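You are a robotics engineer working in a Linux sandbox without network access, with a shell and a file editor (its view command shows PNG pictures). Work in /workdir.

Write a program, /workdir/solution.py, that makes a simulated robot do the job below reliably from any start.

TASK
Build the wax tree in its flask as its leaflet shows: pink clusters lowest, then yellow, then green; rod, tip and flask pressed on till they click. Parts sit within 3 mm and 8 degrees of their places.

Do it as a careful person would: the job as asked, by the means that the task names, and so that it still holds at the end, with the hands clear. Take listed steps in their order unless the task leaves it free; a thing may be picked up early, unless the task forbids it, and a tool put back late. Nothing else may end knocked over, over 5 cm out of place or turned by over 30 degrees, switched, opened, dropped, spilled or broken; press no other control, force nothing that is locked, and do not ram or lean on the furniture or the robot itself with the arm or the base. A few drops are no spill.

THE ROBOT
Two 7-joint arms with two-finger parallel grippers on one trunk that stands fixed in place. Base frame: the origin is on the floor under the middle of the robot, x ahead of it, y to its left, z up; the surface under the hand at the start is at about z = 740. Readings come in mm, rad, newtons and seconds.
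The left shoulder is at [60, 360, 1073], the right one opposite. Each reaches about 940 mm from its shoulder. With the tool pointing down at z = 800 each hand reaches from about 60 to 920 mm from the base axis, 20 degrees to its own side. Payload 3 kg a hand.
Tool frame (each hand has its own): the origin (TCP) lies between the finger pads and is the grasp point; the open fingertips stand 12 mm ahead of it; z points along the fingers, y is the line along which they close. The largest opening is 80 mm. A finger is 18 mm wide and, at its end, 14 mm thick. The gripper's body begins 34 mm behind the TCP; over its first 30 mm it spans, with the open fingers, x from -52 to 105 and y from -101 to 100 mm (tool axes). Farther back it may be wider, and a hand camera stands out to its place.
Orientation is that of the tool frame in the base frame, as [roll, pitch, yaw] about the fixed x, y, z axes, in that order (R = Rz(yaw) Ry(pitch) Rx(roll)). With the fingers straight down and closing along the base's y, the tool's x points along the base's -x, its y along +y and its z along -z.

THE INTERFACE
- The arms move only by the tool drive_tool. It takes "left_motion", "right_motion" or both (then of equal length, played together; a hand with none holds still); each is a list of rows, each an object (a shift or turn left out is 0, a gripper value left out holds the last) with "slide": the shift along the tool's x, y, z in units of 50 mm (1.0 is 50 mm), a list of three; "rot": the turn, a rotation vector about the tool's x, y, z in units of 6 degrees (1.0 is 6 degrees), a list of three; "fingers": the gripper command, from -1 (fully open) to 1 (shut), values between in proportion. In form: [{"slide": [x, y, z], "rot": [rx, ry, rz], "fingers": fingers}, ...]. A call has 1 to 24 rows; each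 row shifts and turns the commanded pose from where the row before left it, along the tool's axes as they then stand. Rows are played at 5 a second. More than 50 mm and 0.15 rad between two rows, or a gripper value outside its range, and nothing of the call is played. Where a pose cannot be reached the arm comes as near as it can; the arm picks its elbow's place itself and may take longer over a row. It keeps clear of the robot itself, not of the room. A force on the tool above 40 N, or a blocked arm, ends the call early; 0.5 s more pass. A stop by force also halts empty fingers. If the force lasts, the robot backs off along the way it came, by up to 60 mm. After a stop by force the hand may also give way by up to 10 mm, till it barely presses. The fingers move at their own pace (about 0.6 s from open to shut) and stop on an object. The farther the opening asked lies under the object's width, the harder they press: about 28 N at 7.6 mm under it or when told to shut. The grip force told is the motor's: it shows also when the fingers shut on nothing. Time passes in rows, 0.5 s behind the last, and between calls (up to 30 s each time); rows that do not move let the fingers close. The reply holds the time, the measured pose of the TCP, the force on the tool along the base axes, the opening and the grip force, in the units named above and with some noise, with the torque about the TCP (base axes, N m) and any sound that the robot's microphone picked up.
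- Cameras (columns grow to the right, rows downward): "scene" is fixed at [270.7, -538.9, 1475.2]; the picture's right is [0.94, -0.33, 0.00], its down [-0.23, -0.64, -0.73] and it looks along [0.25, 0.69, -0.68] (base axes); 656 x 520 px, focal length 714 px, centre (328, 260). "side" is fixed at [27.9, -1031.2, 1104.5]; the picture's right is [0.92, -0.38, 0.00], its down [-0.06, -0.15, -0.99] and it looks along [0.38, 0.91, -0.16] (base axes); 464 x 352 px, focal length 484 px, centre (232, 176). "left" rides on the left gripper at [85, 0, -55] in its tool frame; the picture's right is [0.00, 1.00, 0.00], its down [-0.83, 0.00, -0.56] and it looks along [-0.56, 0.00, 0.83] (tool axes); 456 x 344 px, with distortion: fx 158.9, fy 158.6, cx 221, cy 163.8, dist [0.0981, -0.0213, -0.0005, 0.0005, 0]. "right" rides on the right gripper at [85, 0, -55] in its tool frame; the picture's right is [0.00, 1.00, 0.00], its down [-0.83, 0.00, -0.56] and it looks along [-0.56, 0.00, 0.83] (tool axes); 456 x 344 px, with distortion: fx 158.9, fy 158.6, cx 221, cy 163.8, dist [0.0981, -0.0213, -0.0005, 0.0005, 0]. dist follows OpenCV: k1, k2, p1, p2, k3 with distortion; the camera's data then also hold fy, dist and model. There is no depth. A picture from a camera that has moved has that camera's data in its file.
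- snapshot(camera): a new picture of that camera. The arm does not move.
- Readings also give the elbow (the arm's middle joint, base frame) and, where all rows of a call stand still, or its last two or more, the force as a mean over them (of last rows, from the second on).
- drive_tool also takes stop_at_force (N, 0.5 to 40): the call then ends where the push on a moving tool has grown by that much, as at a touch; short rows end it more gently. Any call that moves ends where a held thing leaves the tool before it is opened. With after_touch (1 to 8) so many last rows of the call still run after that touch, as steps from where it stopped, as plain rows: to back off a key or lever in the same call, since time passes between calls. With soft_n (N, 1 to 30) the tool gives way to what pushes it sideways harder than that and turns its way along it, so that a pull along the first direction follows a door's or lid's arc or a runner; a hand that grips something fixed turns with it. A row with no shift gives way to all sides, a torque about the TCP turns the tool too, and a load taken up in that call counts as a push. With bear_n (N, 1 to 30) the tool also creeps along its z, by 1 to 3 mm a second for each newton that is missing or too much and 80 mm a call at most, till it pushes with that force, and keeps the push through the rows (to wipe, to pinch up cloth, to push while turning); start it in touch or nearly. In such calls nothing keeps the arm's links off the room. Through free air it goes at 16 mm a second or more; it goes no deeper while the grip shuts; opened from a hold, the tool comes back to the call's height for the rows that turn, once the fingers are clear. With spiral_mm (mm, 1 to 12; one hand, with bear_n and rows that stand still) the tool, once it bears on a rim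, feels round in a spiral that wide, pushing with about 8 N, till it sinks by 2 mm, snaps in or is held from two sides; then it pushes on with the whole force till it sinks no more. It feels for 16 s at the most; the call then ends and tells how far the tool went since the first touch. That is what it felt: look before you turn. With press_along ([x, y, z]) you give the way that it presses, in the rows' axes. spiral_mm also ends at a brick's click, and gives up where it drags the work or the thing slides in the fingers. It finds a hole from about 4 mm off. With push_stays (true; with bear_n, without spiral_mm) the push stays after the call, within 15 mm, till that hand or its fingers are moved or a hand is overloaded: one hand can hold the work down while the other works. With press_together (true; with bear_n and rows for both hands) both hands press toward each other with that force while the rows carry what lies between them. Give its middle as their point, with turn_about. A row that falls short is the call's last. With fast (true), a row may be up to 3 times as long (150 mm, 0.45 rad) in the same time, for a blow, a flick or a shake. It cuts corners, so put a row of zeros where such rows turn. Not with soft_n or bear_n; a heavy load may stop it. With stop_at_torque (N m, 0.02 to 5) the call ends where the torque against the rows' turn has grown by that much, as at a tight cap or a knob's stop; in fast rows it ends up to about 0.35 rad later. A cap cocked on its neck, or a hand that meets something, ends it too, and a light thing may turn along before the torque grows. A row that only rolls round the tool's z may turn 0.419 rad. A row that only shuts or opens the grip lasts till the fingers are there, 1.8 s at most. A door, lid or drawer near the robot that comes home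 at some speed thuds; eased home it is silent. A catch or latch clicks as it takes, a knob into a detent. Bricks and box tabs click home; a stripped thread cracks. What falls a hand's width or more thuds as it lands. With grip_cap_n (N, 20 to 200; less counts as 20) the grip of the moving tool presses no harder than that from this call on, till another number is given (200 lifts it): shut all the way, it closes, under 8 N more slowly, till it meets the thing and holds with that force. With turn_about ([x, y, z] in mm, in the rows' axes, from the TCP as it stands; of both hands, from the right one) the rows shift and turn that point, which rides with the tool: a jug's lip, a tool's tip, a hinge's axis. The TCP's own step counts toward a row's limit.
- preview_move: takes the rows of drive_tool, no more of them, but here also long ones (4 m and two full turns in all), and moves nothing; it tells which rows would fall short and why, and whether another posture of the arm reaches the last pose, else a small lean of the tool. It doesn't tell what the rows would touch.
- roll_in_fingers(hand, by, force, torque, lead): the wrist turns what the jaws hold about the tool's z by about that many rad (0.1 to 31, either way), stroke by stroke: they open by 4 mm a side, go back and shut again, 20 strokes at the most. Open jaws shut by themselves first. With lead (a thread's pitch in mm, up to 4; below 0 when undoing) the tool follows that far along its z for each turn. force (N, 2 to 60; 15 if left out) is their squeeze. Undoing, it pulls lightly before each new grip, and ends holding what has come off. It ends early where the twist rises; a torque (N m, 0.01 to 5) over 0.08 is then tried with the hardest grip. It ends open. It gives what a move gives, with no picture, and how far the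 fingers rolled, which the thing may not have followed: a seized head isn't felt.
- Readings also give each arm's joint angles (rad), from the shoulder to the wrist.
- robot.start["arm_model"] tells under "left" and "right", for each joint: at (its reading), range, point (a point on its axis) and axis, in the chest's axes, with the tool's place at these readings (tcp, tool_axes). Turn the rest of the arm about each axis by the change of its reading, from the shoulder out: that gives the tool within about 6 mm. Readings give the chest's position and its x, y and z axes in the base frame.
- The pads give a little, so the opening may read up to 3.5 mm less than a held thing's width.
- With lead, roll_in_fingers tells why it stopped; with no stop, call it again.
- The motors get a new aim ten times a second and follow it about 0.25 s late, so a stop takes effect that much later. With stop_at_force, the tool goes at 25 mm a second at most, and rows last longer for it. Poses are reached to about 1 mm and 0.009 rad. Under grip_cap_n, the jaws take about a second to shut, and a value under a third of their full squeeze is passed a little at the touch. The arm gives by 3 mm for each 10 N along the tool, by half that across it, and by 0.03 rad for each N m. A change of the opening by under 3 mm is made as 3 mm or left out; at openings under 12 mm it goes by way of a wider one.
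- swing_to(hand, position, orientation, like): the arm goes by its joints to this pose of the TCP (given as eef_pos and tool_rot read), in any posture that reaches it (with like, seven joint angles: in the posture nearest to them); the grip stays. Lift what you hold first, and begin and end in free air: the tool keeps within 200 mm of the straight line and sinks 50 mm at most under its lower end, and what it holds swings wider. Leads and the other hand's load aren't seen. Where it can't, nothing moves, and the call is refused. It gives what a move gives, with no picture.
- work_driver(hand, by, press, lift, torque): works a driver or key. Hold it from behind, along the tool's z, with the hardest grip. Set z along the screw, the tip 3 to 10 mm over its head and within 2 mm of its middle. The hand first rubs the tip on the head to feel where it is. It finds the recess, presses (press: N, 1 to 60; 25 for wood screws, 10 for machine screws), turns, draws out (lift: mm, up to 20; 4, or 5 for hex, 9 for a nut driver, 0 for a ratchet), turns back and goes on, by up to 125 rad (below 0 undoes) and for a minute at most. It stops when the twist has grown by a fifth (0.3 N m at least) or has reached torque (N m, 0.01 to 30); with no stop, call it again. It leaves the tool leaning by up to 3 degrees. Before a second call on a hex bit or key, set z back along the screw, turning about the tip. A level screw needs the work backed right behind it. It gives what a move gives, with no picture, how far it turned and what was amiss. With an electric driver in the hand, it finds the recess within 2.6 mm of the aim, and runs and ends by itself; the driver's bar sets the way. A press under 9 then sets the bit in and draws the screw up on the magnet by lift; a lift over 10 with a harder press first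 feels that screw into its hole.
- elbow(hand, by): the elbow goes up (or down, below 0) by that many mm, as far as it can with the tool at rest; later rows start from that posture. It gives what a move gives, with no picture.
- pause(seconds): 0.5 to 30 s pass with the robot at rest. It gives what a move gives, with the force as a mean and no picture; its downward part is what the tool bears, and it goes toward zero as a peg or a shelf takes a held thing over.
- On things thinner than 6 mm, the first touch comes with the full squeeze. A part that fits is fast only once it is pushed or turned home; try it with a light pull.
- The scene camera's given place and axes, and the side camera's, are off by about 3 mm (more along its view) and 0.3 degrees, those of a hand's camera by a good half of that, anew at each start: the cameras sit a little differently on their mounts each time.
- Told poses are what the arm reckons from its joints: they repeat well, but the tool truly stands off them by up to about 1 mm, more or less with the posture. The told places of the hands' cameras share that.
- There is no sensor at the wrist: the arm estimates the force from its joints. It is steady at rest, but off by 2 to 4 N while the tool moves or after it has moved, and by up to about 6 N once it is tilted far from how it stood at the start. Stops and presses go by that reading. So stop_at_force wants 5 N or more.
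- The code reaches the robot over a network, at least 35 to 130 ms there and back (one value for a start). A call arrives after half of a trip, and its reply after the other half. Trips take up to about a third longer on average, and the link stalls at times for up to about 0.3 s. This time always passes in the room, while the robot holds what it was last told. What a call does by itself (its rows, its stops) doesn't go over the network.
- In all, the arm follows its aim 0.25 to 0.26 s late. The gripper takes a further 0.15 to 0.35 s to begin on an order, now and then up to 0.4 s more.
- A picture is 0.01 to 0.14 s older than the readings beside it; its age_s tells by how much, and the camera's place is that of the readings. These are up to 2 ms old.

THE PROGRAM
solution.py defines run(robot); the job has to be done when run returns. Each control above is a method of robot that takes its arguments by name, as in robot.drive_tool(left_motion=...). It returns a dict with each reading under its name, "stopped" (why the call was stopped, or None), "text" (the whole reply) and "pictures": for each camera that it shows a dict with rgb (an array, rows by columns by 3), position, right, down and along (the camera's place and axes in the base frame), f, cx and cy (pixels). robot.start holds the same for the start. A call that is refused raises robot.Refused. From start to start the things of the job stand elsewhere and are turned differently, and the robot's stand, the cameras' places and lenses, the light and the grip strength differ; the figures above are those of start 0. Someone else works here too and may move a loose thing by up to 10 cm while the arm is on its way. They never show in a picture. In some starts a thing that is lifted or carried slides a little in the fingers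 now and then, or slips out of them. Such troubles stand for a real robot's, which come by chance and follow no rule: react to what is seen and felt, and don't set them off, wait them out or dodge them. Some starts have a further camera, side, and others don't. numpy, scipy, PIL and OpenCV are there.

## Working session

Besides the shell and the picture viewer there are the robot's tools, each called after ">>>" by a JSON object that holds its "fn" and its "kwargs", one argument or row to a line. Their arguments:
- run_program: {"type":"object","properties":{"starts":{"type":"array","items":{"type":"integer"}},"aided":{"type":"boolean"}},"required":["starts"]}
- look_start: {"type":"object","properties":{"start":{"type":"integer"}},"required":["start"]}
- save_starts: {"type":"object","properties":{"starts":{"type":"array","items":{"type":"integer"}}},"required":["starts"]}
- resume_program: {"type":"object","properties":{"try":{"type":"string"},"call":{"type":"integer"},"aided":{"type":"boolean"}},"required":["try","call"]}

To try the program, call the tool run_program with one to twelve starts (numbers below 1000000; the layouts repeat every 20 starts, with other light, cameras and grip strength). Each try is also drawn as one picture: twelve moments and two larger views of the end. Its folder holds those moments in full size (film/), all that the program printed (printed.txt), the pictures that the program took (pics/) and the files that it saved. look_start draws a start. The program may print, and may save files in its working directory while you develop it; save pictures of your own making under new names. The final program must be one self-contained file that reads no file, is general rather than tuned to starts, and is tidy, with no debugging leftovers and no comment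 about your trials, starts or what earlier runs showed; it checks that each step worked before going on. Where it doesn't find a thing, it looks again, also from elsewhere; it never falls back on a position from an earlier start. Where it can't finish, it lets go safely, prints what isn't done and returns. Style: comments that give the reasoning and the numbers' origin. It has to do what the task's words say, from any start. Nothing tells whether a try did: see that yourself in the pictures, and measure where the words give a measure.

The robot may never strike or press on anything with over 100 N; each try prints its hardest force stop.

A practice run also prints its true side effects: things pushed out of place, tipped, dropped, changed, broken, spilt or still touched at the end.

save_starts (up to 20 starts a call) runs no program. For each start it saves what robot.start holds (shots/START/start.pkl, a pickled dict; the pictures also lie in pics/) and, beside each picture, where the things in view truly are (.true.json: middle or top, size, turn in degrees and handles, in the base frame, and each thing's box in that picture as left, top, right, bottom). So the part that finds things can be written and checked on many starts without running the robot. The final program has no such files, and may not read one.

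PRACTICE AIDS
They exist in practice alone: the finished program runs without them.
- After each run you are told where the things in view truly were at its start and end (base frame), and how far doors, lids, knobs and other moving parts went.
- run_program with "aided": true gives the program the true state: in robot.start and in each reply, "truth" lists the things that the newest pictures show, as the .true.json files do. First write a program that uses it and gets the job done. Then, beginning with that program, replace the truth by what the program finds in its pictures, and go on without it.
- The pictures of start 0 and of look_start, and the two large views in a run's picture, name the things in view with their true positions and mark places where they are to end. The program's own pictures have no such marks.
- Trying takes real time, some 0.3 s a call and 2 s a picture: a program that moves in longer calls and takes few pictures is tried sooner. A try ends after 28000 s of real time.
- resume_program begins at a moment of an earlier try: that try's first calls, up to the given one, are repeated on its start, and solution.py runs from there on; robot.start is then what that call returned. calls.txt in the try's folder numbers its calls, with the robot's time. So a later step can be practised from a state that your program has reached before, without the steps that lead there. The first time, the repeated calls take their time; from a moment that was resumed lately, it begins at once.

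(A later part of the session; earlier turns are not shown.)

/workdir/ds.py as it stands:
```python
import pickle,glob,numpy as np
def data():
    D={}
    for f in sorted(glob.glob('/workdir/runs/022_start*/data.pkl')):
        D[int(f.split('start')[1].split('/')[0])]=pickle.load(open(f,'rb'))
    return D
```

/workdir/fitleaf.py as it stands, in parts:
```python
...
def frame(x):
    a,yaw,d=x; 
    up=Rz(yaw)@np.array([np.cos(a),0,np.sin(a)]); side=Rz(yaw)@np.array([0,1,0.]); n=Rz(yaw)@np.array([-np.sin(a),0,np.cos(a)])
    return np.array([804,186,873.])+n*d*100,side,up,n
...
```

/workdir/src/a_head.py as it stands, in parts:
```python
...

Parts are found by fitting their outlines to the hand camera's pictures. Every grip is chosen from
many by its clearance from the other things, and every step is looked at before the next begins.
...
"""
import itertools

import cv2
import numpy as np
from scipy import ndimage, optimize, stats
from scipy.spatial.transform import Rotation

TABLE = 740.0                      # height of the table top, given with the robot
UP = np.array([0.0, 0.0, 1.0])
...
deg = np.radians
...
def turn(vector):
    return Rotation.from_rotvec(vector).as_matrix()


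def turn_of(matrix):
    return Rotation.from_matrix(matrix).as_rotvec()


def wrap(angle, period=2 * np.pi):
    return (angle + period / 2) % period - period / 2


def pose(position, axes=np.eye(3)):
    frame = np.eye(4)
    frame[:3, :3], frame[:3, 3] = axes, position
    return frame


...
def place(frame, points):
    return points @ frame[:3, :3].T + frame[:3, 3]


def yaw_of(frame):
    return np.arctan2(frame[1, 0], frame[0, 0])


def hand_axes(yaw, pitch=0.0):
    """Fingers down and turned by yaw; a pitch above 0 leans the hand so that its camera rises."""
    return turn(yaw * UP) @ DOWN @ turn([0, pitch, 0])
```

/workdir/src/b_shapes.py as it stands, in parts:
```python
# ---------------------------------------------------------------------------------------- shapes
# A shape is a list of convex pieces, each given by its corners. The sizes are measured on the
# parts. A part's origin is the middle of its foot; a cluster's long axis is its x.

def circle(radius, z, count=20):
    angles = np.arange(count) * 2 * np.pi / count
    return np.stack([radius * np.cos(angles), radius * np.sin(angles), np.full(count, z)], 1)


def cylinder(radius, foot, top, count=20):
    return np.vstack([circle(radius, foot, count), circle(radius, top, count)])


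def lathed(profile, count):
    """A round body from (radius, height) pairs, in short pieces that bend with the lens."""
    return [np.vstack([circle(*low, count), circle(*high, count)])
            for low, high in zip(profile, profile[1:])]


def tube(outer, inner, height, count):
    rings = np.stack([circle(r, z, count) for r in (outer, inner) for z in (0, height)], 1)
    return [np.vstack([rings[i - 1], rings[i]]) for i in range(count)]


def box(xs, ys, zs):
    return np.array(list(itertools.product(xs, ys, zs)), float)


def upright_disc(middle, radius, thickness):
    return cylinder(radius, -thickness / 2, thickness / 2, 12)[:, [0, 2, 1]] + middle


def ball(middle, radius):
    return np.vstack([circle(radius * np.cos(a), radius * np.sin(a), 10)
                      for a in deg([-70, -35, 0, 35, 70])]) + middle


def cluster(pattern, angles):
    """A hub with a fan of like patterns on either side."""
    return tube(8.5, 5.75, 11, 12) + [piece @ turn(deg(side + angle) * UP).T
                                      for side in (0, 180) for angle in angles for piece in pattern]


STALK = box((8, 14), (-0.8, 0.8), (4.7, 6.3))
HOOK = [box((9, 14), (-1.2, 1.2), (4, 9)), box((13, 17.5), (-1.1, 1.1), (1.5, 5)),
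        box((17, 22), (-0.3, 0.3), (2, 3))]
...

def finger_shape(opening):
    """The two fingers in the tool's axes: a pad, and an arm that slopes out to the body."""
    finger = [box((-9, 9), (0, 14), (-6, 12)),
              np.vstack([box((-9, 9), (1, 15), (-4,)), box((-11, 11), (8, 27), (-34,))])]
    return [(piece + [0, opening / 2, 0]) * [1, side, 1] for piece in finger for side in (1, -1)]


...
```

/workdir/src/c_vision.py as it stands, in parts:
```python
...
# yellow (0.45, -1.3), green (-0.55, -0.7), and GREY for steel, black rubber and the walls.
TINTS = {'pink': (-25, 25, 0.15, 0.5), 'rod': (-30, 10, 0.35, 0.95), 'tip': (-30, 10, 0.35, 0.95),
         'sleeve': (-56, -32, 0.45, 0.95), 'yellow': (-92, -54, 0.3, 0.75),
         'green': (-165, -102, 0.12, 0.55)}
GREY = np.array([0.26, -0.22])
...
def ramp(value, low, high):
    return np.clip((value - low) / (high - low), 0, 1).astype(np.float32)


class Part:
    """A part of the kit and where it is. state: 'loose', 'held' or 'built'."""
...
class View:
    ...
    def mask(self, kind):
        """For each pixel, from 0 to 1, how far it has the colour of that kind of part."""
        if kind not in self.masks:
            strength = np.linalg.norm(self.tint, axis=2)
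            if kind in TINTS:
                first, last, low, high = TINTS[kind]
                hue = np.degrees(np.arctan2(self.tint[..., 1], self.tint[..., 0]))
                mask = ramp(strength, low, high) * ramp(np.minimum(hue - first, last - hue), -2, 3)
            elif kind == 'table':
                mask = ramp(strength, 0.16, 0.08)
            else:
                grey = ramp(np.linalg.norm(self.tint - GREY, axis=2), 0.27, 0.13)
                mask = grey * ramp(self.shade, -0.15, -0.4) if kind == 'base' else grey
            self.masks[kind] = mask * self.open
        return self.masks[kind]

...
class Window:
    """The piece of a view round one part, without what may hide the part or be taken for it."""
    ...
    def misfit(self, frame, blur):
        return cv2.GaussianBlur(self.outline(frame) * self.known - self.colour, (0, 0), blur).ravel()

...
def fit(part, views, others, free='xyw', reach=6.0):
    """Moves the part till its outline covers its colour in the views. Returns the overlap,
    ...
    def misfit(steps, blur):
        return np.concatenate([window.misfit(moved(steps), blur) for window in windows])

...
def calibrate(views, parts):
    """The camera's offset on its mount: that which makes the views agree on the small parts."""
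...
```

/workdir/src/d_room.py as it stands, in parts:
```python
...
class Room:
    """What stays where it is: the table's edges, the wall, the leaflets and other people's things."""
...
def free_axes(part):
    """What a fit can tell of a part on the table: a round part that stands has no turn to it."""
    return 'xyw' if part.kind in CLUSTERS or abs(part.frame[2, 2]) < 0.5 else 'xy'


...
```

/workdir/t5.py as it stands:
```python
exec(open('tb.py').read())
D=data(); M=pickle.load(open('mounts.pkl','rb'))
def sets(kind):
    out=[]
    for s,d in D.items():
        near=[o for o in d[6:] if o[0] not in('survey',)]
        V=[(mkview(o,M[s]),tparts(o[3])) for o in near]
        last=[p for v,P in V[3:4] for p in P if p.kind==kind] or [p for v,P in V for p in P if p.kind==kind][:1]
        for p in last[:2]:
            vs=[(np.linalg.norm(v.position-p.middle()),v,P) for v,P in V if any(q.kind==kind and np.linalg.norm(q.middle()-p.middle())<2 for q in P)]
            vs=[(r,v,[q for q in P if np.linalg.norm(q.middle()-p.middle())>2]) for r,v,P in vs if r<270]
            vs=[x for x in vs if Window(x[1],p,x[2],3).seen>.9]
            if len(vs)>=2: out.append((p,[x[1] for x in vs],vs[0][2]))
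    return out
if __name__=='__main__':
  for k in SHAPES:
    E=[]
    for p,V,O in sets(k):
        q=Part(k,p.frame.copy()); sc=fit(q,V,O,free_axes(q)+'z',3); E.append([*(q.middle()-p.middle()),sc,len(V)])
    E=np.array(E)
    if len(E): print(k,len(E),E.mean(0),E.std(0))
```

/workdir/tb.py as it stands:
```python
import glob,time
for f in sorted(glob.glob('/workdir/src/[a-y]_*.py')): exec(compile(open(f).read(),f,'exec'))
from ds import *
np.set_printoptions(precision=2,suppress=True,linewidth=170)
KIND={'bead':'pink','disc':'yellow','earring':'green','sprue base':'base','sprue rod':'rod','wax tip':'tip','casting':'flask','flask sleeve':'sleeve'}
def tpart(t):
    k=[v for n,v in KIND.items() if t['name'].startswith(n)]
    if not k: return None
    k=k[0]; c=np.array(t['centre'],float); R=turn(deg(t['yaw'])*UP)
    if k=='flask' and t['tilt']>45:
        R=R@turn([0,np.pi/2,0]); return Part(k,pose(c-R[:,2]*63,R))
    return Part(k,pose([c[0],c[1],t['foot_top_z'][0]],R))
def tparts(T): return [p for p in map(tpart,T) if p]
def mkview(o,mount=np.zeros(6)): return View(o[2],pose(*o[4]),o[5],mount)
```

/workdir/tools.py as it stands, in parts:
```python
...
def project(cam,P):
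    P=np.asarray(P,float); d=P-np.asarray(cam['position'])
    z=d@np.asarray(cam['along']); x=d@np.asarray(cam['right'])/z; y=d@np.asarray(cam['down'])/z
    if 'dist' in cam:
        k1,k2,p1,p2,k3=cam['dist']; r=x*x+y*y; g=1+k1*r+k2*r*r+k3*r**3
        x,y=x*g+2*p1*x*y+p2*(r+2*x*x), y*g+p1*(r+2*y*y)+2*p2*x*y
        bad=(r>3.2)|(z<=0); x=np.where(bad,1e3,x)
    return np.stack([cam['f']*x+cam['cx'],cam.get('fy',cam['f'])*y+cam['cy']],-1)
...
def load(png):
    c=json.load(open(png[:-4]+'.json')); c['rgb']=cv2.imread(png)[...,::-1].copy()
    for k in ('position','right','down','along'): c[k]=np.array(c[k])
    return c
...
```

View /workdir/v/a.png

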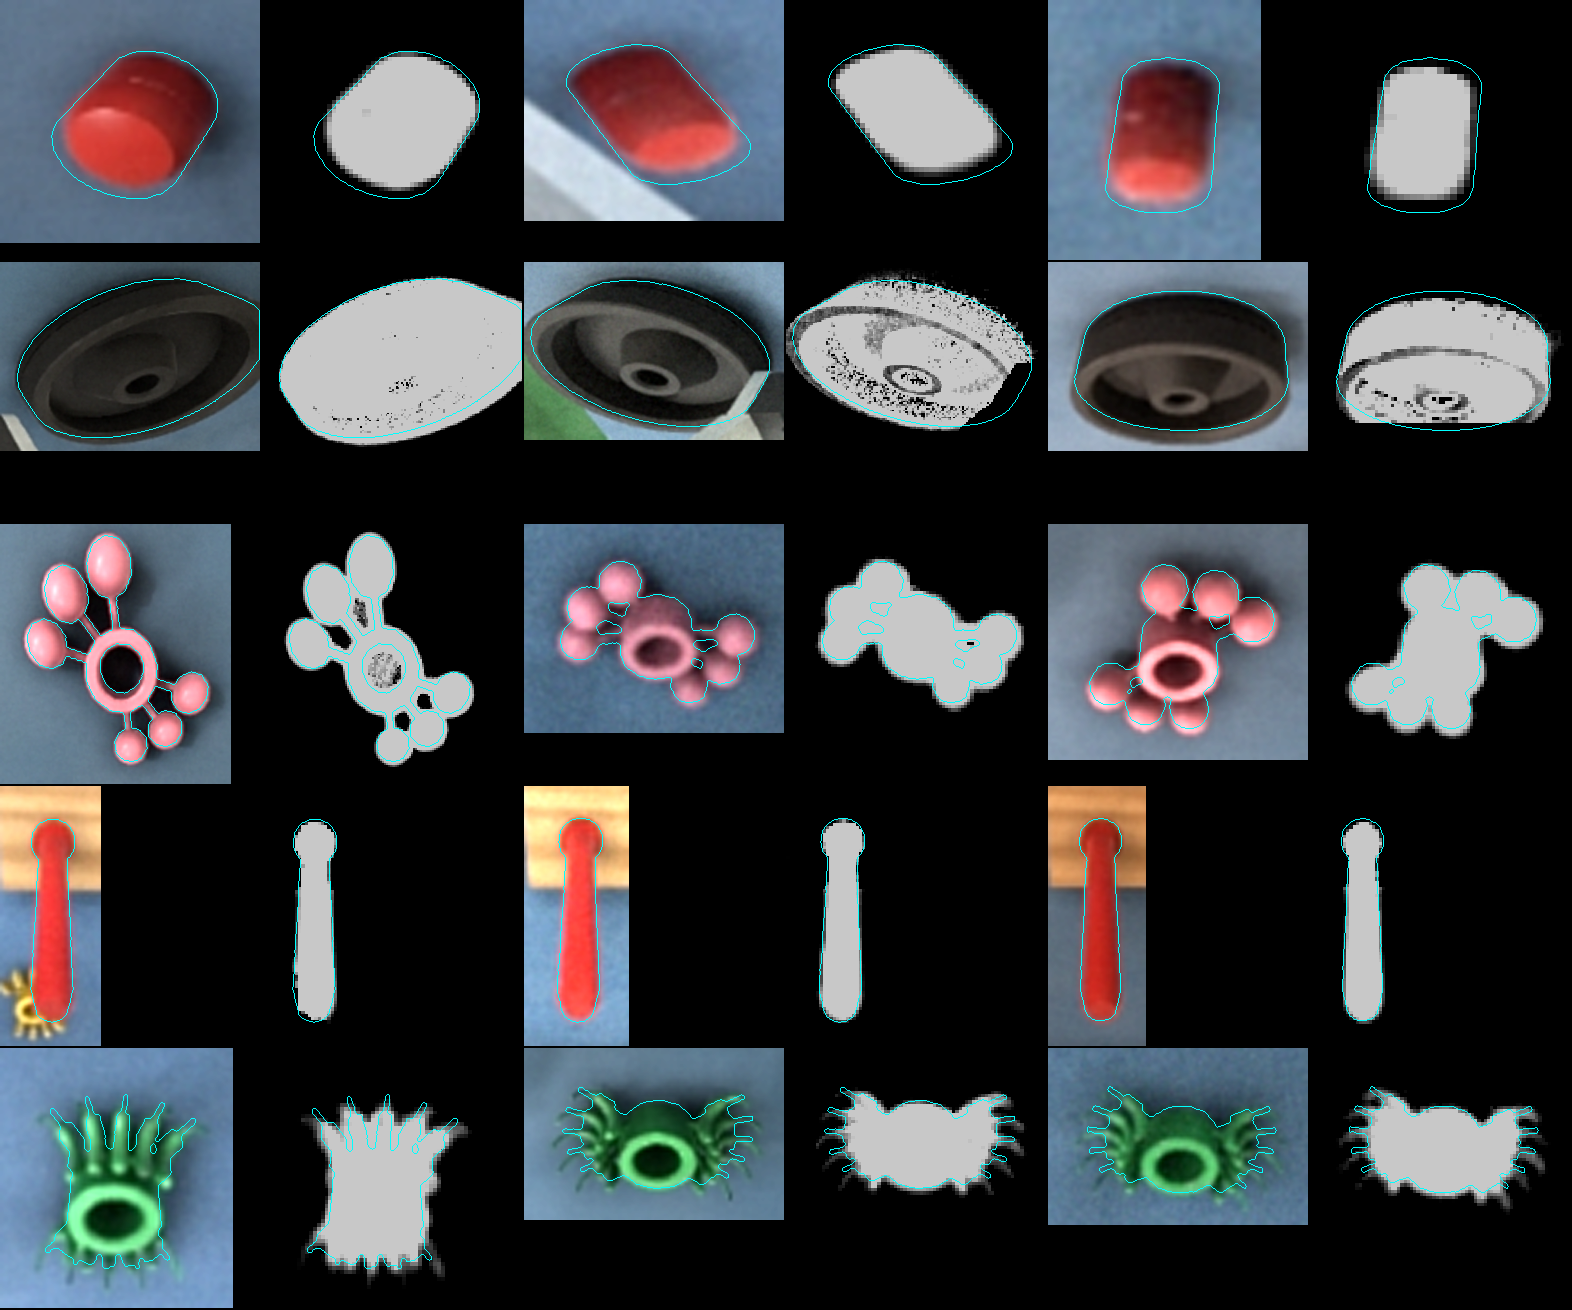

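```bash
cd /workdir && python3 - <<'E'
s=open('/workdir/src/c_vision.py').read()
s=s.replace("'pink': (-25, 25, 0.15, 0.5), 'rod': (-30, 10, 0.35, 0.95), 'tip': (-30, 10, 0.35, 0.95)","'pink': (-25, 25, 0.25, 0.6), 'rod': (-30, 10, 0.4, 1.0), 'tip': (-30, 10, 0.4, 1.0)")
s=s.replace("'yellow': (-92, -54, 0.3, 0.75)","'yellow': (-92, -54, 0.35, 0.9)").replace("'green': (-165, -102, 0.12, 0.55)","'green': (-165, -102, 0.15, 0.65)")
open('/workdir/src/c_vision.py','w').write(s)
E
cat > t7.py <<'E'
exec(open('t5.py').read().split("if __name__")[0])
MOD={'tip':(lambda a:lathed([(a[0],0),(a[0],a[1]),(a[2],a[3])],20),[8.2,8,7.3,14.5]),
'base':(lambda a:[cylinder(a[0],a[1],a[2],32)],[36.5,0.5,15]),
'sleeve':(lambda a:tube(a[0],a[1],a[2],24),[32.5,27.5,34]),
'pink':(lambda a:cluster([STALK,ball([a[0],0,a[1]],a[2])],(-a[3],0,a[3])),[18.3,5.5,4.8,33]),
'yellow':(lambda a:cluster([STALK,upright_disc([a[0],0,a[1]],a[2],a[3])],(-3*a[4],-a[4],a[4],3*a[4])),[18,5.5,4.9,2.3,12]),
'green':(lambda a:cluster([box((9,a[0]),(-1.2,1.2),(a[1],a[2])),box((13,a[3]),(-1.1,1.1),(a[4],a[5])),box((17,22),(-.2,.2),(a[6],a[6]+.6))],(-35,-17.5,0,17.5,35)),[14,4,9,17.5,1.5,5,2]),
'rod':(lambda a:[cylinder(a[0],10,a[1])]+lathed([(a[2],z) for z in np.arange(10,100,11)]+[(a[2],a[3]),(a[4],111)],12),[8.5,14,5.25,104,3.8])}
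for k,(f,a) in MOD.items():
    S=sets(k)[:9]; a=np.array(a,float)
    for it in range(2):
        W=[]
        for p,V,O in S:
            q=Part(k,p.frame.copy(),f(a)); fit(q,V,O,free_axes(q),3); W+=[(Window(v,q,O,4),q.frame) for v in V]
        W=sorted(W,key=lambda w:-w[0].scale)[:20]
        def res(a):
            for w,F in W: w.shape=f(a)
            return np.concatenate([w.misfit(F,1.)/np.sqrt(w.size.sum()) for w,F in W])
        for j in range(4):
            r=res(a); J=np.stack([(res(a+.3*u)-res(a-.3*u))/.6 for u in np.eye(len(a))],1); N=J.T@J
            a-=np.clip(np.linalg.solve(N+np.eye(len(a))*N.max()*.003,J.T@r),-1,1)
    E=[]
    for p,V,O in S:
        q=Part(k,p.frame.copy(),f(a)); sc=fit(q,V,O,free_axes(q)+'z',3); E.append([*(q.frame[:3,3]-p.frame[:3,3]),sc])
    print(k,a,np.mean(E,0),np.std(E,0))
E
python3 t3.py >/dev/null; time python3 t7.py
```

```text
tip [ 8.17 11.5   8.25 12.18] [ 0.12 -0.18  0.12  0.97] [0.44 0.39 0.39 0.01]
base [36.64  2.26 14.81] [ 0.3   0.03 -0.17  0.98] [0.66 0.31 0.54 0.01]
sleeve [32.21 29.26 33.94] [ 1.08 -0.16  1.11  0.92] [0.83 0.56 0.74 0.01]
pink [17.64  5.99  5.81 30.97] [-0.13 -0.12  0.21  0.94] [0.69 0.49 0.45 0.01]
yellow [17.27  6.13  4.53  2.74 11.56] [0.1  0.07 0.04 0.91] [0.49 0.51 0.35 0.02]
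green [14.23  0.6  10.74 17.63  0.94  4.48  3.41] [ 0.18 -0.06 -0.01  0.91] [0.43 0.47 0.37 0.02]
rod [  7.26  15.28   4.82 107.58   3.45] [-0.15 -0.42  0.12  0.97] [0.47 0.43 0.13 0.01]
real	0m28.720s
user	0m28.136s
sys	0m0.731s
```

```bash
cd /workdir && python3 - <<'E'
s=open('/workdir/src/b_shapes.py').read()
a=s.index("HOOK = "); b=s.index("def finger_shape")
s=s[:a]+'''HOOK = [box((9, 14.2), (-1.2, 1.2), (0.6, 10.7)), box((13, 17.6), (-1.1, 1.1), (1, 4.5)),
        box((17, 23), (-0.2, 0.2), (3.4, 4))]
HUB, ROD_LENGTH, FLASK_LENGTH, FLASK_RADIUS = 11.0, 111.0, 126.0, 30.0
CLUSTERS = ('pink', 'yellow', 'green')
SHAPES = {
    'pink': cluster([STALK, ball([17.6, 0, 6], 5.8)], (-31, 0, 31)),
    'yellow': cluster([STALK, upright_disc([17.4, 0, 6.1], 4.6, 2.7)], (-35, -11.7, 11.7, 35)),
    'green': cluster(HOOK, (-35, -17.5, 0, 17.5, 35)),
    'base': [cylinder(36.6, 2.2, 14.8, 32)],
    'rod': [cylinder(7.3, 10, 15.3)] + lathed([(4.85, z) for z in np.arange(14, 103, HUB)]
                                              + [(4.85, 107.5), (3.5, ROD_LENGTH)], 12),
    'tip': [cylinder(8.2, 0, 12.3)],
    'flask': lathed([(FLASK_RADIUS, z) for z in np.linspace(0, FLASK_LENGTH, 10)], 28),
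    'sleeve': tube(32.3, 28.8, 34, 24),
}


'''+s[b:]
s=s.replace("The sizes are measured on the\n# parts.","The sizes are measured on the\n# parts' coloured outlines.")
open('/workdir/src/b_shapes.py','w').write(s)
s=open('/workdir/src/c_vision.py').read()
s=s.replace("""                mask = ramp(strength, low, high) * ramp(np.minimum(hue - first, last - hue), -2, 3)
""","""                mask = ramp(strength, low, high) * ramp(np.minimum(hue - first, last - hue), -2, 3)
                if kind == 'pink':      # red is a stronger pink that leans to yellow
                    mask *= 1 - ramp(strength, 0.9, 1.1) * ramp(hue, -4, -8)
""")
open('/workdir/src/c_vision.py','w').write(s)
E
sed -n '/^def Ry/,$p' runs/019_start2/solution.py | head -70; grep -h "grip\|asked" runs/018_start*/printed.txt | head -20 | cut -c1-200
```

```text
def Ry(a): return rv([0,a,0])
def run(robot):
    b=Bot(robot); L='left'
    def fing(w): return 1-w/40
    def W(): return b.st['left_gripper_width']
    def F(): return b.st['left_grip_force']
    def heard(): return [l for l in b.last['text'].split('\n') if 'heard' in l]
    def grip(w,**k):
        b.upd(robot.drive_tool(left_motion=[{'fingers':fing(w)}],**k))
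        if b.last['stopped']: b.cmd[L]=b.pose(L)
        return '%s:%s/%s%s'%(round(w,1),W(),F(),heard())
    def exact(p,R,**k):
        b.go(L,p,R,quiet=True,still=1,**k); q,_=b.pose(L)
        if np.linalg.norm(q-p)>1.2:
            b.cmd[L]=(q,b.cmd[L][1]); b.go(L,p,R,quiet=True,still=1)
    def near(name,c=None,cam='left'):
        b.snap(cam); t=[t for t in b.st['truth'] if t['name']==name]
        if not t: return None
        if c is None: return t[0]
        return min(t,key=lambda t:np.linalg.norm(np.array(t['centre'])[:len(c)]-c))
    def show(t): return None if t is None else (t['centre'],t['yaw'],t['tilt'],t['foot_top_z'])
    def up(z): b.go(L,[*b.cmd[L][0][:2],z],quiet=True)
    def Y(yaw,c):
        br=np.arctan2(c[1]-360,c[0]-60)
        return br-0.6+wrap(yaw-br+0.6,np.pi)
    def turn(p,yaw):
        R0=b.cmd[L][1]; y0=np.arctan2(-R0[1,0],-R0[0,0]); y0=wrap(y0+1.2,2*np.pi)-1.2
        if abs(yaw-y0)>2.5: b.go(L,(b.cmd[L][0]+p)/2,Rz((yaw+y0)/2)@DOWN,quiet=True)
        b.go(L,p,Rz(yaw)@DOWN,quiet=True); return Rz(yaw)@DOWN
    b.go('right',[350,-450,1100],DOWN,quiet=True)
    b.go(L,[520,200,1100],DOWN,quiet=True)
    b.snap('left'); T={(t['name'],tuple(t['centre'])):t for t in b.st['truth']+robot.start['truth']}.values()
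    get=lambda n:[t for t in T if t['name']==n]
    rod=np.array(get('sprue rod')[0]['centre']); base=np.array(get('sprue base')[0]['centre'])
    b.go(L,[*rod[:2],900],DOWN,fingers=fing(40),quiet=True); exact([*rod[:2],843],DOWN); print(grip(0))
    up(900); b.go(L,[*base[:2],900],quiet=True); exact([*base[:2],856],DOWN)
    b.go(L,[*base[:2],832],step=2,stop_at_force=25); print(heard()); grip(40); up(900)
    print(show(near('sprue rod')),show(near('sprue base')))
    k=0; axis=-0.6
    offs=[(0,0),(0,0),(1.5,0),(0,-1.5),(0,0),(-2.5,0),(0,2.5),(3.5,0)]
    for name,w0,g in (('bead cluster',16.55,0),('disc cluster',16.55,0),('earring cluster',46.8,np.pi/2)):
        for t in get(name):
            c=np.array(t['centre'],float)
            R=turn(np.array([c[0],c[1],900]),Y(np.radians(t['yaw'])+g,c)); grip(w0+7)
            b.go(L,[c[0],c[1],815],R,quiet=True)
            t=near(name,c[:2]); c=np.array(t['centre'],float); R=turn(np.array([c[0],c[1],815]),Y(np.radians(t['yaw'])+g,c))
            exact([c[0],c[1],772],R); exact([c[0],c[1],756],R,step=5)
            s=grip(w0+2.25); s+=' '+grip(min(W()-2.0,w0+0.5))
            up(900); yaw=Y(axis+k*np.pi/2+g,base)
            rod=np.array(near('sprue rod',cam='scene')['centre']) if False else rod
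            R=turn(np.array([*base[:2],900]),yaw)
            r=near('sprue rod'); base=np.array(r['centre']); h=near(name,[*base[:2],890])
            p=np.array([base[0]+offs[k][0],base[1]+offs[k][1],878]); exact(p,R); b.snap('left')
            p[2]=max(832,762+11*k+16+2); b.go(L,p,R,step=3,quiet=True,still=1); s+=' F %s %s'%(b.st['left_ft_force'],heard())
            h2=near(name,[*base[:2],p[2]-10]); r2=near('sprue rod')
            s+=' '+grip(w0+7); up(900)
            h3=near(name,[*base[:2],766+11*k])
            print(k,offs[k],s,'\n    held',show(h),'low',show(h2),'rod',show(r2),'\n    end',show(h3)); k+=1
    t=near('wax tip',cam='scene') or get('wax tip')[0]; c=np.array(t['centre'],float)
    R=turn(np.array([c[0],c[1],900]),Y(0,c)); grip(30); exact([c[0],c[1],772],R); exact([c[0],c[1],758],R,step=5); print(grip(0)); up(900)
    R=turn(np.array([*base[:2],900]),Y(0,base)); base=np.array(near('sprue rod')['centre']); exact([*base[:2],880],R)
    b.go(L,[*base[:2],850],step=2,stop_at_force=25); print(heard()); grip(40); up(900); print('tip',show(near('wax tip')))
    t=get('casting flask')[0]; c=np.array(t['centre'],float); a=np.radians(t['yaw']); e=np.array([np.cos(a),np.sin(a),0])
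    if e[1]<0: e=-e
    yaw=np.arctan2(e[1],e[0]); R=Rz(yaw)@DOWN@Ry(-np.radians(45)); print(R.round(2))
    p=c+e*49+[0,0,1]
    up(930); turn(p+[0,0,160],yaw); b.go(L,p+[0,0,160],R,fingers=-1); b.go(L,p-60*R[:,2],R); b.snap('left'); b.go(L,p,R,step=10,stop_at_force=10); print(grip(0))
    b.go(L,p+[0,0,30],R,step=10,still=3); print('flask',show(near('casting flask')))
    b.go(L,p+[0,0,160],R,step=20,still=3); print('flask',show(near('casting flask')))
    R2=Rz(-0.5)@DOWN@Ry(np.radians(45)); q=np.array([480,250,930.])
```

```bash
cd /workdir && cat runs/018_start*/printed.txt | cut -c1-150 | head -40; grep -h "^[0-7] " runs/019_start2/printed.txt | cut -c1-120
```

```text
bead 755 [-0.4  0.2  0.2] 48.9:49.0/0.0 47.0:46.2/0.4 up 46.2/0.7 z791.0 tilt0 dyaw0.0
bead 755 [-0.1 -0.6 -0.3] 48.2:47.9/0.0 45.9:45.6/1.9 up 45.6/1.9 z790.0 tilt0 dyaw0.0
bead 757 [-0.9  0.  -0.2] 47.5:47.6/0.0 45.6:45.6/2.2 up 45.6/1.9 z788.0 tilt0 dyaw0.0
bead 755 [-0.4 -0.2 -0.9] 48.9:48.6/0.1 46.6:45.9/1.2 up 45.9/0.6 z791.0 tilt0 dyaw0.0
bead 755 [-1.  -0.3 -1.2] 48.2:47.9/0.0 45.9:45.6/2.6 up 45.6/2.1 z791.0 tilt0 dyaw0.0
bead 757 [-0.3 -0.1 -1.2] 47.5:47.6/0.0 45.6:45.6/2.8 up 45.6/2.9 z789.0 tilt0 dyaw0.0
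disc 755 [ 0.3 -0.1 -1.2] 47.9:47.6/0.0 45.6:44.9/0.4 up 44.9/0.5 z790.0 tilt0 dyaw0.0
disc 755 [-0.1 -0.1 -0.8] 47.2:46.9/0.0 44.9:44.5/2.1 up 44.5/1.9 z790.0 tilt0 dyaw0.0
STOPPED stopped in row 1 (left hand): the held thing left the tool; the commanded pose is now the measured one 100.5 [0.9, -0.1, 1.6] [608.0, 356.8, 7
disc 757 [ 0.  -0.3 -0.9] 46.5:46.2/0.0 44.2:44.2/1.9 up 44.2/2.2 z789.0 tilt0 dyaw0.0
disc 755 [-0.4  0.   0.2] 47.9:48.3/0.2 46.3:45.2/0.0 43.2:43.9/4.1 up 43.9/4.3 z790.0 tilt0 dyaw0.0
disc 755 [-0.2 -0.1  0.2] 47.2:46.9/0.0 44.9:44.5/1.9 up 44.5/1.9 z790.0 tilt0 dyaw0.0
disc 757 [-0.4 -0.1  0. ] 46.5:46.6/0.0 44.6:44.2/2.7 up 44.2/2.2 z788.0 tilt0 dyaw0.0
STOPPED stopped in row 4 (left hand): the force on the tool passed its limit at 40 N (the readings are from after the stop); the commanded pose is now
STOP stopped in row 4 (left hand): the force on the tool passed its limit at 40 N (the readings are from after the stop); the commanded pose is now th
earr 755 [-0.6 -0.5  7.3] 49.9:50.7/2.9 48.7:48.6/3.5 up 47.6/0.0 z746.0 tilt0 dyaw0.0
earr 755 [ 0.1 -0.4  7.1] 49.2:50.0/3.4 48.0:50.0/3.0 up 49.0/0.0 z746.0 tilt0 dyaw0.0
earr 757 [ 0.7 -0.7  5.2] 48.5:49.3/1.1 47.3:46.6/1.0 up 46.2/0.0 z746.0 tilt0 dyaw0.0
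earr 755 [ 0.4 -0.1 -0.5] 49.9:49.6/0.1 47.6:46.9/0.6 up 46.9/0.0 z791.0 tilt0 dyaw0.0
earr 755 [ 0.2  0.2 -0.8] 49.2:49.0/0.2 47.0:46.2/1.2 up 46.2/1.4 z790.0 tilt0 dyaw0.0
earr 757 [ 0.1 -0.1 -1.3] 48.5:48.3/0.2 46.3:46.2/1.7 up 46.2/2.2 z789.0 tilt0 dyaw0.0
earr 755 [ 0.   0.1 -2.7] 49.9:50.0/0.0 48.0:47.3/0.0 45.3:45.6/4.1 up 45.6/4.4 z791.0 tilt0 dyaw0.0
earr 755 [ 0.2 -0.2 -2.7] 49.2:49.6/0.1 47.6:46.9/0.5 up 46.9/0.8 z791.0 tilt0 dyaw0.0
earr 757 [ 0.   0.  -2.8] 48.5:49.0/0.1 47.0:49.0/0.1 47.0:49.0/0.0 up 49.0/0.0 z746.0 tilt0 dyaw0.0
earr 755 [-0.2  0.2 -2.1] 49.9:49.6/0.0 47.6:46.9/0.2 44.9:45.9/5.1 up 45.6/5.3 z790.0 tilt0 dyaw0.0
earr 755 [-0.2  0.  -2.8] 49.2:48.6/0.1 46.6:46.2/1.8 up 46.2/1.1 z791.0 tilt0 dyaw0.0
earr 757 [-0.2  0.1 -2.7] 48.5:48.3/0.0 46.3:46.2/2.8 up 46.2/2.1 z788.0 tilt0 dyaw0.0
0 (0, 0) 18.8:18.7/0.2[] 16.7:16.3/1.7[] F [-0.1, -0.3, 1.4] [] 23.6:23.5/0.1[] 
1 (0, 0) 18.8:18.4/0.1[] 16.4:16.3/3.1[] F [1.0, -1.3, 2.5] [] 23.6:23.5/0.0[] 
2 (1.5, 0) 18.8:18.4/0.2[] 16.4:16.3/2.3[] F [0.3, -0.3, 1.1] [] 23.6:23.5/0.1[] 
3 (0, -1.5) 18.8:18.4/0.0[] 16.4:16.3/2.3[] F [1.2, -0.8, 1.8] [] 23.6:23.5/0.0[] 
4 (0, 0) 49.0:49.3/0.0[] 47.3:46.6/0.8[] F [0.8, -0.8, 1.3] [] 53.8:53.7/0.1[] 
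5 (-2.5, 0) 49.0:48.6/0.1[] 46.6:46.2/1.6[] F [0.4, 0.1, 3.1] [] 53.8:53.7/0.0[] 
6 (0, 2.5) 49.0:48.6/0.0[] 46.6:46.2/1.7[] F [0.7, -0.7, 0.7] [] 53.8:54.1/0.0[] 
7 (3.5, 0) 49.0:49.3/0.2[] 47.3:46.6/0.9[] F [0.5, -0.9, 1.5] [] 53.8:53.4/0.0[] 
```

```bash
cd /workdir && cat > src/e_arm.py <<'E'


# ------------------------------------------------------------------------------------------- arm
class Retry(Exception):
    """Something is not as it was thought to be: look round again and begin the step anew."""


class Arm:
    """One arm: its kinematics, its moves, its jaws and what they hold."""

    def __init__(self, robot, side):
        self.robot, self.side = robot, side
        model = robot.start['arm_model'][side]
        chest = pose(robot.start['chest position'], np.transpose(robot.start['chest axes']))
        self.zero, self.limits = np.array(model['at']), np.array(model['range'])
        self.axes = np.array(model['axis']) @ chest[:3, :3].T
        self.axes /= np.linalg.norm(self.axes, axis=1, keepdims=True)
        self.pivots = place(chest, np.array(model['point']))
        self.zero_tool = chest @ pose(model['tcp'], Rotation.from_matrix(
            np.transpose(model['tool_axes'])).as_matrix())
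        self.mount = np.zeros(6)    # the camera's offset, see calibrate()
        self.load = {}              # held part -> its frame in the tool's axes
        self.clicked = False
        self.read(robot.start)

    def links(self, joints):
        """How each link has moved from where the arm's model has it."""
        frames, frame = [], np.eye(4)
        for axes, pivot in zip(turn(self.axes * (joints - self.zero)[:, None]), self.pivots):
            frame = frame @ pose(pivot - axes @ pivot, axes)
            frames.append(frame)
        return frames

    def tool_at(self, joints):
        return self.links(joints)[-1] @ self.zero_tool

    def forearm(self, joints):
        """Middles of two balls of 55 that hold the forearm's end, which bulges to its left."""
        return place(self.links(joints)[4], self.pivots[5] + np.outer([0, 80], self.axes[5]))

    def solve(self, tool):
        """Joint angles for the tool's pose with the elbow straight up, or None if out of reach."""
        offset = tool[:3, 3] - self.pivots[0]
        bearing = np.arctan2(offset[1], offset[0])
        roll = np.arctan2(-tool[0, 1], tool[1, 1]) - bearing
        joints = np.array([-bearing, 0.4, 0, 1.9, 0, 0.9, roll])
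        used = [0, 1, 3, 4, 5, 6]       # the third joint swings the elbow sideways, so it stays 0
        for _ in range(40):
            links = self.links(joints)
            now = links[-1] @ self.zero_tool
            error = np.append((tool - now)[:3, 3] / 300, turn_of(tool[:3, :3] @ now[:3, :3].T))
            if np.abs(error).max() < 3e-4:
                break
            axes = np.array([links[i][:3, :3] @ self.axes[i] for i in used])
            levers = now[:3, 3] - [place(links[i], self.pivots[i]) for i in used]
            slopes = np.hstack([np.cross(axes, levers) / 300, axes])
            step = np.linalg.solve(slopes @ slopes.T + 1e-3 * np.eye(6), slopes @ error)
            joints[used] += step / max(1, np.abs(step).max() / 0.4)
        else:
            return None
        joints[6] = wrap(joints[6] - self.limits[6].mean()) + self.limits[6].mean()
        within = np.all((joints > self.limits[:, 0] + 0.12) & (joints < self.limits[:, 1] - 0.12))
        # The arm is fully stretched at an elbow of 0.47, and the wrist flips round a bend of 0.
        return joints if within and joints[3] > 0.62 and joints[5] > 0.15 else None

    def read(self, reply):
        axes = Rotation.from_euler('xyz', reply[self.side + '_tool_rot']).as_matrix()
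        self.tool = pose(reply[self.side + '_eef_pos'], axes)
        self.joints = np.array(reply[self.side + '_joint angles'])
        self.opening = reply[self.side + '_gripper_width']
        self.squeeze = reply[self.side + '_grip_force']
        self.clicked |= any(line.startswith('heard') and ('snap' in line or 'click' in line)
                            for line in reply['text'].splitlines())
        for part, hold in self.load.items():
            part.frame = self.tool @ hold
        return reply['stopped']

    def hold(self, parts):
        self.load = {part: np.linalg.inv(self.tool) @ part.frame for part in parts}

    def drive(self, rows, **options):
        """Plays the rows; returns why they were stopped, or None."""
        for first in range(0, len(rows), 24):
            motion = {self.side + '_motion': rows[first:first + 24]}
            stopped = self.read(self.robot.drive_tool(**motion, **options))
            if stopped:
                return stopped
        return None

    def slide(self, target, pace=20.0, **options):
        """Goes straight to the pose, `pace` mm a row, and comes to rest there.

        The rows are reckoned from the measured pose, so a second slide takes out what the first
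        one left. Returns why the move was stopped, or None.
        """
        shift, axes = (target - self.tool)[:3, 3], self.tool[:3, :3]
        swing = turn_of(axes.T @ target[:3, :3])
        count = int(np.ceil(max(np.linalg.norm(shift) / pace, np.linalg.norm(swing) / 0.1, 1)))
        rows = [{'slide': ((axes @ turn(swing * i / count)).T @ shift / count / 50).tolist(),
                 'rot': (swing / count / deg(6)).tolist()} for i in range(count)]
        return self.drive(rows + [{}], **options)

    def go(self, target, pace=20.0, within=3.0, **options):
        """A slide that has to end within that many mm of the pose."""
        for _ in range(4):
            stopped = self.slide(target, pace, **options)
            if stopped:
                raise Retry(stopped)
            miss = np.linalg.norm((target - self.tool)[:3, 3])
            if max(miss, 60 * np.linalg.norm(turn_of(target[:3, :3].T @ self.tool[:3, :3]))) < within:
                return
        if miss > within + 1.5:
            raise Retry(f'the {self.side} hand stays {miss:.0f} mm short of its aim')

    def swing(self, joints):
        """Goes by the joints, which unlike rows leaves the elbow where it was planned."""
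        target = self.tool_at(joints)
        try:
            stopped = self.read(self.robot.swing_to(
                hand=self.side, position=target[:3, 3].tolist(), like=joints.tolist(),
                orientation=Rotation.from_matrix(target[:3, :3]).as_euler('xyz').tolist()))
        except self.robot.Refused:
            stopped = None
            for between in np.linspace(self.joints, joints, 5)[1:]:
                stopped = stopped or self.slide(self.tool_at(between), 30)
        if stopped:
            raise Retry(stopped)

    def jaws(self, opening):
        row = {'fingers': float(np.clip(1 - opening / 40, -1, 1))}
        if self.drive([row]):       # a stop may have halted the fingers
            self.drive([row])

    def pinch(self, width):
        """Grips wax with 1 to 4 N. Returns whether the jaws met it.

        Wax cracks under the 20 N that come once the opening asked is 1 mm under its width. The
        jaws' least step is 3 mm, though, and is made for an order of 2: so from 2 mm over the
        width an order for just the width takes them in by that 1 mm without asking for it.
        """
        for attempt in range(4):
            self.jaws(width + 2.0 - 0.4 * attempt)
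            if self.squeeze < 1.0:
                self.jaws(max(self.opening - 2.2, width - 0.7 - 0.3 * attempt))
            if self.squeeze >= 0.7:
                return True
            self.jaws(width + 6)
        return False
E
cat > src/f_plan.py <<'E'


# -------------------------------------------------------------------------------------- planning
# Where the jaws meet a cluster: its length as they read it, and the turns from its long axis at
# which they close on the tips of its patterns just as they do along that axis.
SPANS = {'pink': (46.2, (0, -32, 32)), 'yellow': (45.0, (0, -24, 24)),
         'green': (46.8, (0, -17.5, 17.5, -35, 35))}
HUB_WIDTH = 16.55
YAWS = deg(np.arange(0, 360, 15))


class Grip(NamedTuple):
    """A way to take a part. One that is not direct is only good for putting it down elsewhere."""
    cost: float
    tool: np.ndarray
    width: float
    direct: bool
    opening: float


def grips(part):
    """All ways to take the part where it is."""
    foot, middle, kind = part.frame[:3, 3], part.middle(), part.kind

    def grip(cost, point, at, yaw, pitch, width, direct=None):
        """The tool turned so, with its point `at` on the part's `point`."""
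        axes = hand_axes(yaw, deg(pitch))
        direct = pitch == 0 if direct is None else direct
        return Grip(cost + abs(pitch) / 5 + 20 * (not direct), pose(point - axes @ at, axes), width,
                    direct, min(width + (9 if kind in CLUSTERS else 18), 80))

    if kind in CLUSTERS:
        length, turns = SPANS[kind]
        for yaw in yaw_of(part.frame) + np.array([0, np.pi]):
            for off, pitch in itertools.product(turns, (0, 8, -8, 15)):    # fingertips 3 off the table
                yield grip(abs(off) / 10, foot + (3 + abs(pitch) / 16) * UP, (0, 0, 12),
                           yaw + deg(90 + off), pitch, length)
            if kind != 'green':     # the green hooks would wedge on an upright pad
                yield grip(6, foot + 3 * UP, (0, 0, 12), yaw, 0, HUB_WIDTH)
            for pitch in (25, 35):  # only the pads' corners, 4 deep on the hub
                yield grip(0, foot + 7 * UP, (-4, 0, 12), yaw, pitch, HUB_WIDTH)
    elif kind == 'flask' and abs(part.frame[2, 2]) < 0.5:
        for end in (part.frame[:3, 2], -part.frame[:3, 2]):
            yaw = np.arctan2(end[1], end[0])
            # Leaning out over one end, the hand can stand the flask up by leaning the other way.
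            for pitch in (45, 35, 25):
                yield grip((45 - pitch) / 3, middle + 50 * end, (0, 0, 2), yaw, pitch, 60, False)
            for pitch in (0, 15):
                yield grip(40, middle, (0, 0, 6), yaw, pitch, 60, False)
    elif kind == 'flask':
        # Closing across the last grip, whose jaws have centred the flask the other way.
        for yaw in YAWS:
            yield grip(8 * abs(np.cos(yaw)), foot + 118 * UP, (0, 0, 0), yaw_of(part.frame) + yaw, 0, 60)
    else:
        # The rod is taken by its top and the soft sleeve by its wall.
        height, at, width, pitches = {
            'rod': (93, (0, 0, 0), 10, (0,)), 'tip': (5, (0, 0, 12), 16.6, (0, 15, 30)),
            'base': (5, (0, 0, 12), 73, (0, 15)), 'sleeve': (34, (0, 30.5, 0), 5, (0, 15))}[kind]
        for yaw, pitch in itertools.product(YAWS, pitches):
            yield grip(0, foot + height * UP, at, yaw, pitch, width)


def hand_pieces(opening, load):
    """(piece in the tool's axes, room that it needs) for the hand and what it holds."""
    near = finger_shape(opening) + [place(hold, np.vstack(part.shape)) for part, hold in load.items()]
    return [(piece, 2.5) for piece in near] + [(piece, 7.0) for piece in BODY]


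def wall_gap(arm, joints, tool, pieces, room):
    """Room to spare toward the wall and the leaflet, for the hand and the forearm."""
    normals, offsets = room.walls[:, :3].T, room.walls[:, 3]
    corners = place(tool, np.vstack([piece for piece, _ in pieces]))
    return min((corners @ normals + offsets).min() - 7,
               (arm.forearm(joints) @ normals + offsets).min() - 55 - 7)


def clearance(arm, tool, opening, load, room, tops):
    """Room to spare, in mm, for the hand to come straight down to the pose; below 0 it can't.

    tops: points on all that it must not touch.
    """
    joints = arm.solve(tool)
    if joints is None:
        return -np.inf
    pieces = hand_pieces(opening, load)
    gap = min(wall_gap(arm, joints, tool, pieces, room),
              place(tool, np.vstack(BODY))[:, 2].min() - TABLE - 7)
    for piece, margin in pieces:
        corners = place(tool, piece)
        near = tops[np.all((tops > corners.min(0) - 25), axis=1)
                    & np.all(tops[:, :2] < corners[:, :2].max(0) + 25, axis=1)]
        if gap >= 0 and len(near):
            faces = ConvexHull(np.vstack([corners, corners + 400 * UP])).equations
            gap = min(gap, (near @ faces[:, :3].T + faces[:, 3]).max(1).min() - margin)
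    return gap


def cheapest(options, gap_of):
    """Of (cost, option) pairs the one that is cheapest once tight room counts; None if none fits."""
    best, least = None, np.inf
    for cost, option in sorted(options, key=lambda pair: pair[0]):
        if cost >= least:
            break
        gap = gap_of(option)
        cost += max(0, 10 - gap)
        if gap >= 0 and cost < least:
            best, least = option, cost
    return best
E
python3 - <<'E'
s=open('/workdir/src/a_head.py').read()
s=s.replace("import itertools\n","import itertools\nfrom typing import NamedTuple\n").replace("from scipy.spatial.transform","from scipy.spatial import ConvexHull, cKDTree\nfrom scipy.spatial.transform")
open('/workdir/src/a_head.py','w').write(s)
E
cat > t8.py <<'E'
exec(open('tb.py').read())
class R: pass
def mkroom(n,T):
    s=pickle.load(open(f'shots/{n}/start.pkl','rb')); r=R(); r.start=s
    rod=[p for p in tparts(T) if p.kind=='rod'][0].middle()
    room=Room.__new__(Room); room.front=rod[0]-318; room.left=rod[1]+512; room.foot=np.poly1d([0,rod[0]+(130 if n==7 else 146)])
    face=np.array([-1,0,1/np.tan(LEAFLET_SLOPE)])
    room.walls=np.array([[0,-1,0,room.left+15],np.append(face,room.foot[0]-face[2]*TABLE)/np.linalg.norm(face)])
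    g=lambda x0,x1,y0,y1,z:[(rod[0]+x,rod[1]+y,z) for x in np.arange(x0,x1+1,5) for y in np.arange(y0,y1+1,5)]
    room.things=np.array(g(-25,25,-25,25,765)+g(-50,25,-390,-262,835)+g(-210,-85,-365,-235,775),float)
    return r,room
if __name__=='__main__':
  L=pickle.load(open('layouts.pkl','rb'))
  for n in range(20):
    t0=time.time(); r,room=mkroom(n,L[n]); arms=[Arm(r,'left'),Arm(r,'right')]; P=tparts(L[n]); out=''
    if n==0:
        a=arms[0]; q=np.array([-0.68,0.31,0.7,1.92,-0.39,0.66,-2.76]); print(a.tool_at(q)[:3,3],a.forearm(q))
    base=[p for p in P if p.kind=='base'][0]
    for k in ['rod','pink','pink','yellow','yellow']+['green']*4+['tip','flask','sleeve']:
        best=None
        opts=[(g.cost+30*i,(arm,p,g)) for i,arm in enumerate(arms) for p in P if p.kind==k and p.state=='loose' for g in grips(p)]
        tops={p:np.vstack([room.things]+[q.corners() for q in P if q is not p]) for p in P}
        gap=lambda o:clearance(o[0],o[2].tool,o[2].opening,{},room,tops[o[1]])
        b=cheapest(opts,gap)
        p=b[1] if b else [p for p in P if p.kind==k and p.state=='loose'][0]
        out+=' %s:%s'%(k[0]+k[-1],'NONE' if b is None else '%s%.0f/%.0f'%('R'*(b[0].side=='right'),b[2].cost,min(99,gap(b))))
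        p.state='built'; p.frame=pose(base.frame[:3,3]+UP*dict(rod=6,tip=109,flask=6,sleeve=120).get(k,60))
    print(n,out,round(time.time()-t0,1))
E
python3 t8.py
```

```text
[ 731.55  379.69 1046.46] [[ 580.29  390.   1212.62]
 [ 596.9   467.58 1222.87]]
0  rd:0/99 pk:22/17 pk:25/9 yw:0/23 yw:22/18 gn:0/22 gn:0/13 gn:22/40 gn:22/40 tp:0/16 fk:32/44 se:0/17 0.3
1  rd:0/99 pk:0/19 pk:3/29 yw:0/20 yw:2/18 gn:0/42 gn:0/42 gn:0/42 gn:2/13 tp:0/44 fk:R60/29 se:0/29 0.3
2  rd:0/99 pk:0/18 pk:0/8 yw:0/24 yw:0/26 gn:0/42 gn:0/42 gn:22/40 gn:22/40 tp:23/38 fk:32/19 se:0/61 0.2
3  rd:0/99 pk:22/40 pk:23/37 yw:2/26 yw:6/4 gn:0/42 gn:0/42 gn:0/42 gn:0/22 tp:0/10 fk:60/11 se:0/61 0.3
4  rd:0/99 pk:3/42 pk:23/12 yw:2/13 yw:22/40 gn:0/42 gn:0/42 gn:0/17 gn:0/42 tp:0/44 fk:R30/13 se:0/61 0.3
5  rd:0/99 pk:0/13 pk:25/23 yw:0/19 yw:0/34 gn:0/42 gn:2/42 gn:4/15 gn:22/24 tp:0/8 fk:30/22 se:23/55 0.4
6  rd:0/99 pk:0/15 pk:0/25 yw:0/42 yw:0/8 gn:0/42 gn:0/27 gn:0/42 gn:4/2 tp:0/44 fk:R60/11 se:0/24 0.3
7  rd:0/99 pk:3/17 pk:25/8 yw:0/25 yw:2/12 gn:0/42 gn:2/11 gn:4/19 gn:25/31 tp:NONE fk:29/8 se:0/15 1.0
8  rd:0/99 pk:0/17 pk:23/37 yw:0/12 yw:22/15 gn:0/42 gn:4/11 gn:22/10 gn:25/18 tp:0/8 fk:29/19 se:0/61 0.4
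9  rd:0/99 pk:0/19 pk:3/14 yw:0/42 yw:22/40 gn:0/30 gn:4/20 gn:22/40 gn:22/40 tp:NONE fk:32/23 se:0/61 0.8
10  rd:0/99 pk:0/20 pk:3/18 yw:2/17 yw:22/40 gn:0/42 gn:0/4 gn:22/39 gn:23/37 tp:23/38 fk:30/12 se:0/41 0.3
11  rd:0/99 pk:23/22 pk:23/10 yw:2/1 yw:NONE gn:4/23 gn:22/40 gn:22/18 gn:23/37 tp:26/15 fk:NONE se:0/42 0.9
12  rd:0/99 pk:0/14 pk:3/15 yw:0/42 yw:0/26 gn:0/25 gn:0/42 gn:0/42 gn:22/40 tp:0/44 fk:32/41 se:0/61 0.2
13  rd:0/99 pk:25/13 pk:NONE yw:0/10 yw:23/5 gn:0/12 gn:0/42 gn:0/42 gn:25/14 tp:0/14 fk:29/0 se:0/61 1.1
14  rd:0/99 pk:0/13 pk:0/42 yw:0/28 yw:0/8 gn:0/17 gn:0/24 gn:4/13 gn:22/11 tp:0/11 fk:NONE se:0/61 0.3
15  rd:0/99 pk:0/42 pk:0/42 yw:2/17 yw:22/40 gn:0/32 gn:0/8 gn:4/16 gn:0/5 tp:23/19 fk:29/19 se:0/20 0.3
16  rd:0/99 pk:0/26 pk:3/14 yw:0/42 yw:0/17 gn:0/18 gn:0/42 gn:0/17 gn:27/6 tp:0/10 fk:NONE se:0/61 0.4
17  rd:0/99 pk:0/24 pk:22/39 yw:0/9 yw:22/23 gn:0/42 gn:0/14 gn:0/42 gn:4/12 tp:23/22 fk:32/6 se:0/13 0.3
18  rd:0/99 pk:22/39 pk:23/37 yw:22/39 yw:27/10 gn:0/42 gn:0/42 gn:0/9 gn:22/39 tp:23/22 fk:R63/5 se:0/28 0.4
19  rd:0/99 pk:0/17 pk:0/42 yw:0/33 yw:0/17 gn:0/10 gn:0/42 gn:0/42 gn:0/42 tp:0/44 fk:30/10 se:0/61 0.2
```

```bash
cd /workdir && python3 - <<'E'
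import pickle,numpy as np,cv2
from tools import *
ims=[]
for n in range(20):
    s=pickle.load(open(f'/workdir/shots/{n}/start.pkl','rb'))
    if 'side' in s['pictures'] and len(ims)<6:
        c=s['pictures']['side']; im=np.ascontiguousarray(c['rgb'][...,::-1]); 
        rod=pickle.load(open('layouts.pkl','rb'))[n]; rod=[t for t in rod if 'rod' in t['name']][0]['centre']
        q=project(c,[597,rod[1]+520,1222]); cv2.circle(im,tuple(int(x) for x in q),4,(0,0,255)); cv2.putText(im,str(n),(4,14),0,.5,(0,255,255)); ims.append(cv2.resize(im,(464,352)))
cv2.imwrite('v/a.png',np.vstack([np.hstack(ims[:3]),np.hstack(ims[3:6])]))
E
```

```text
(no output)
```

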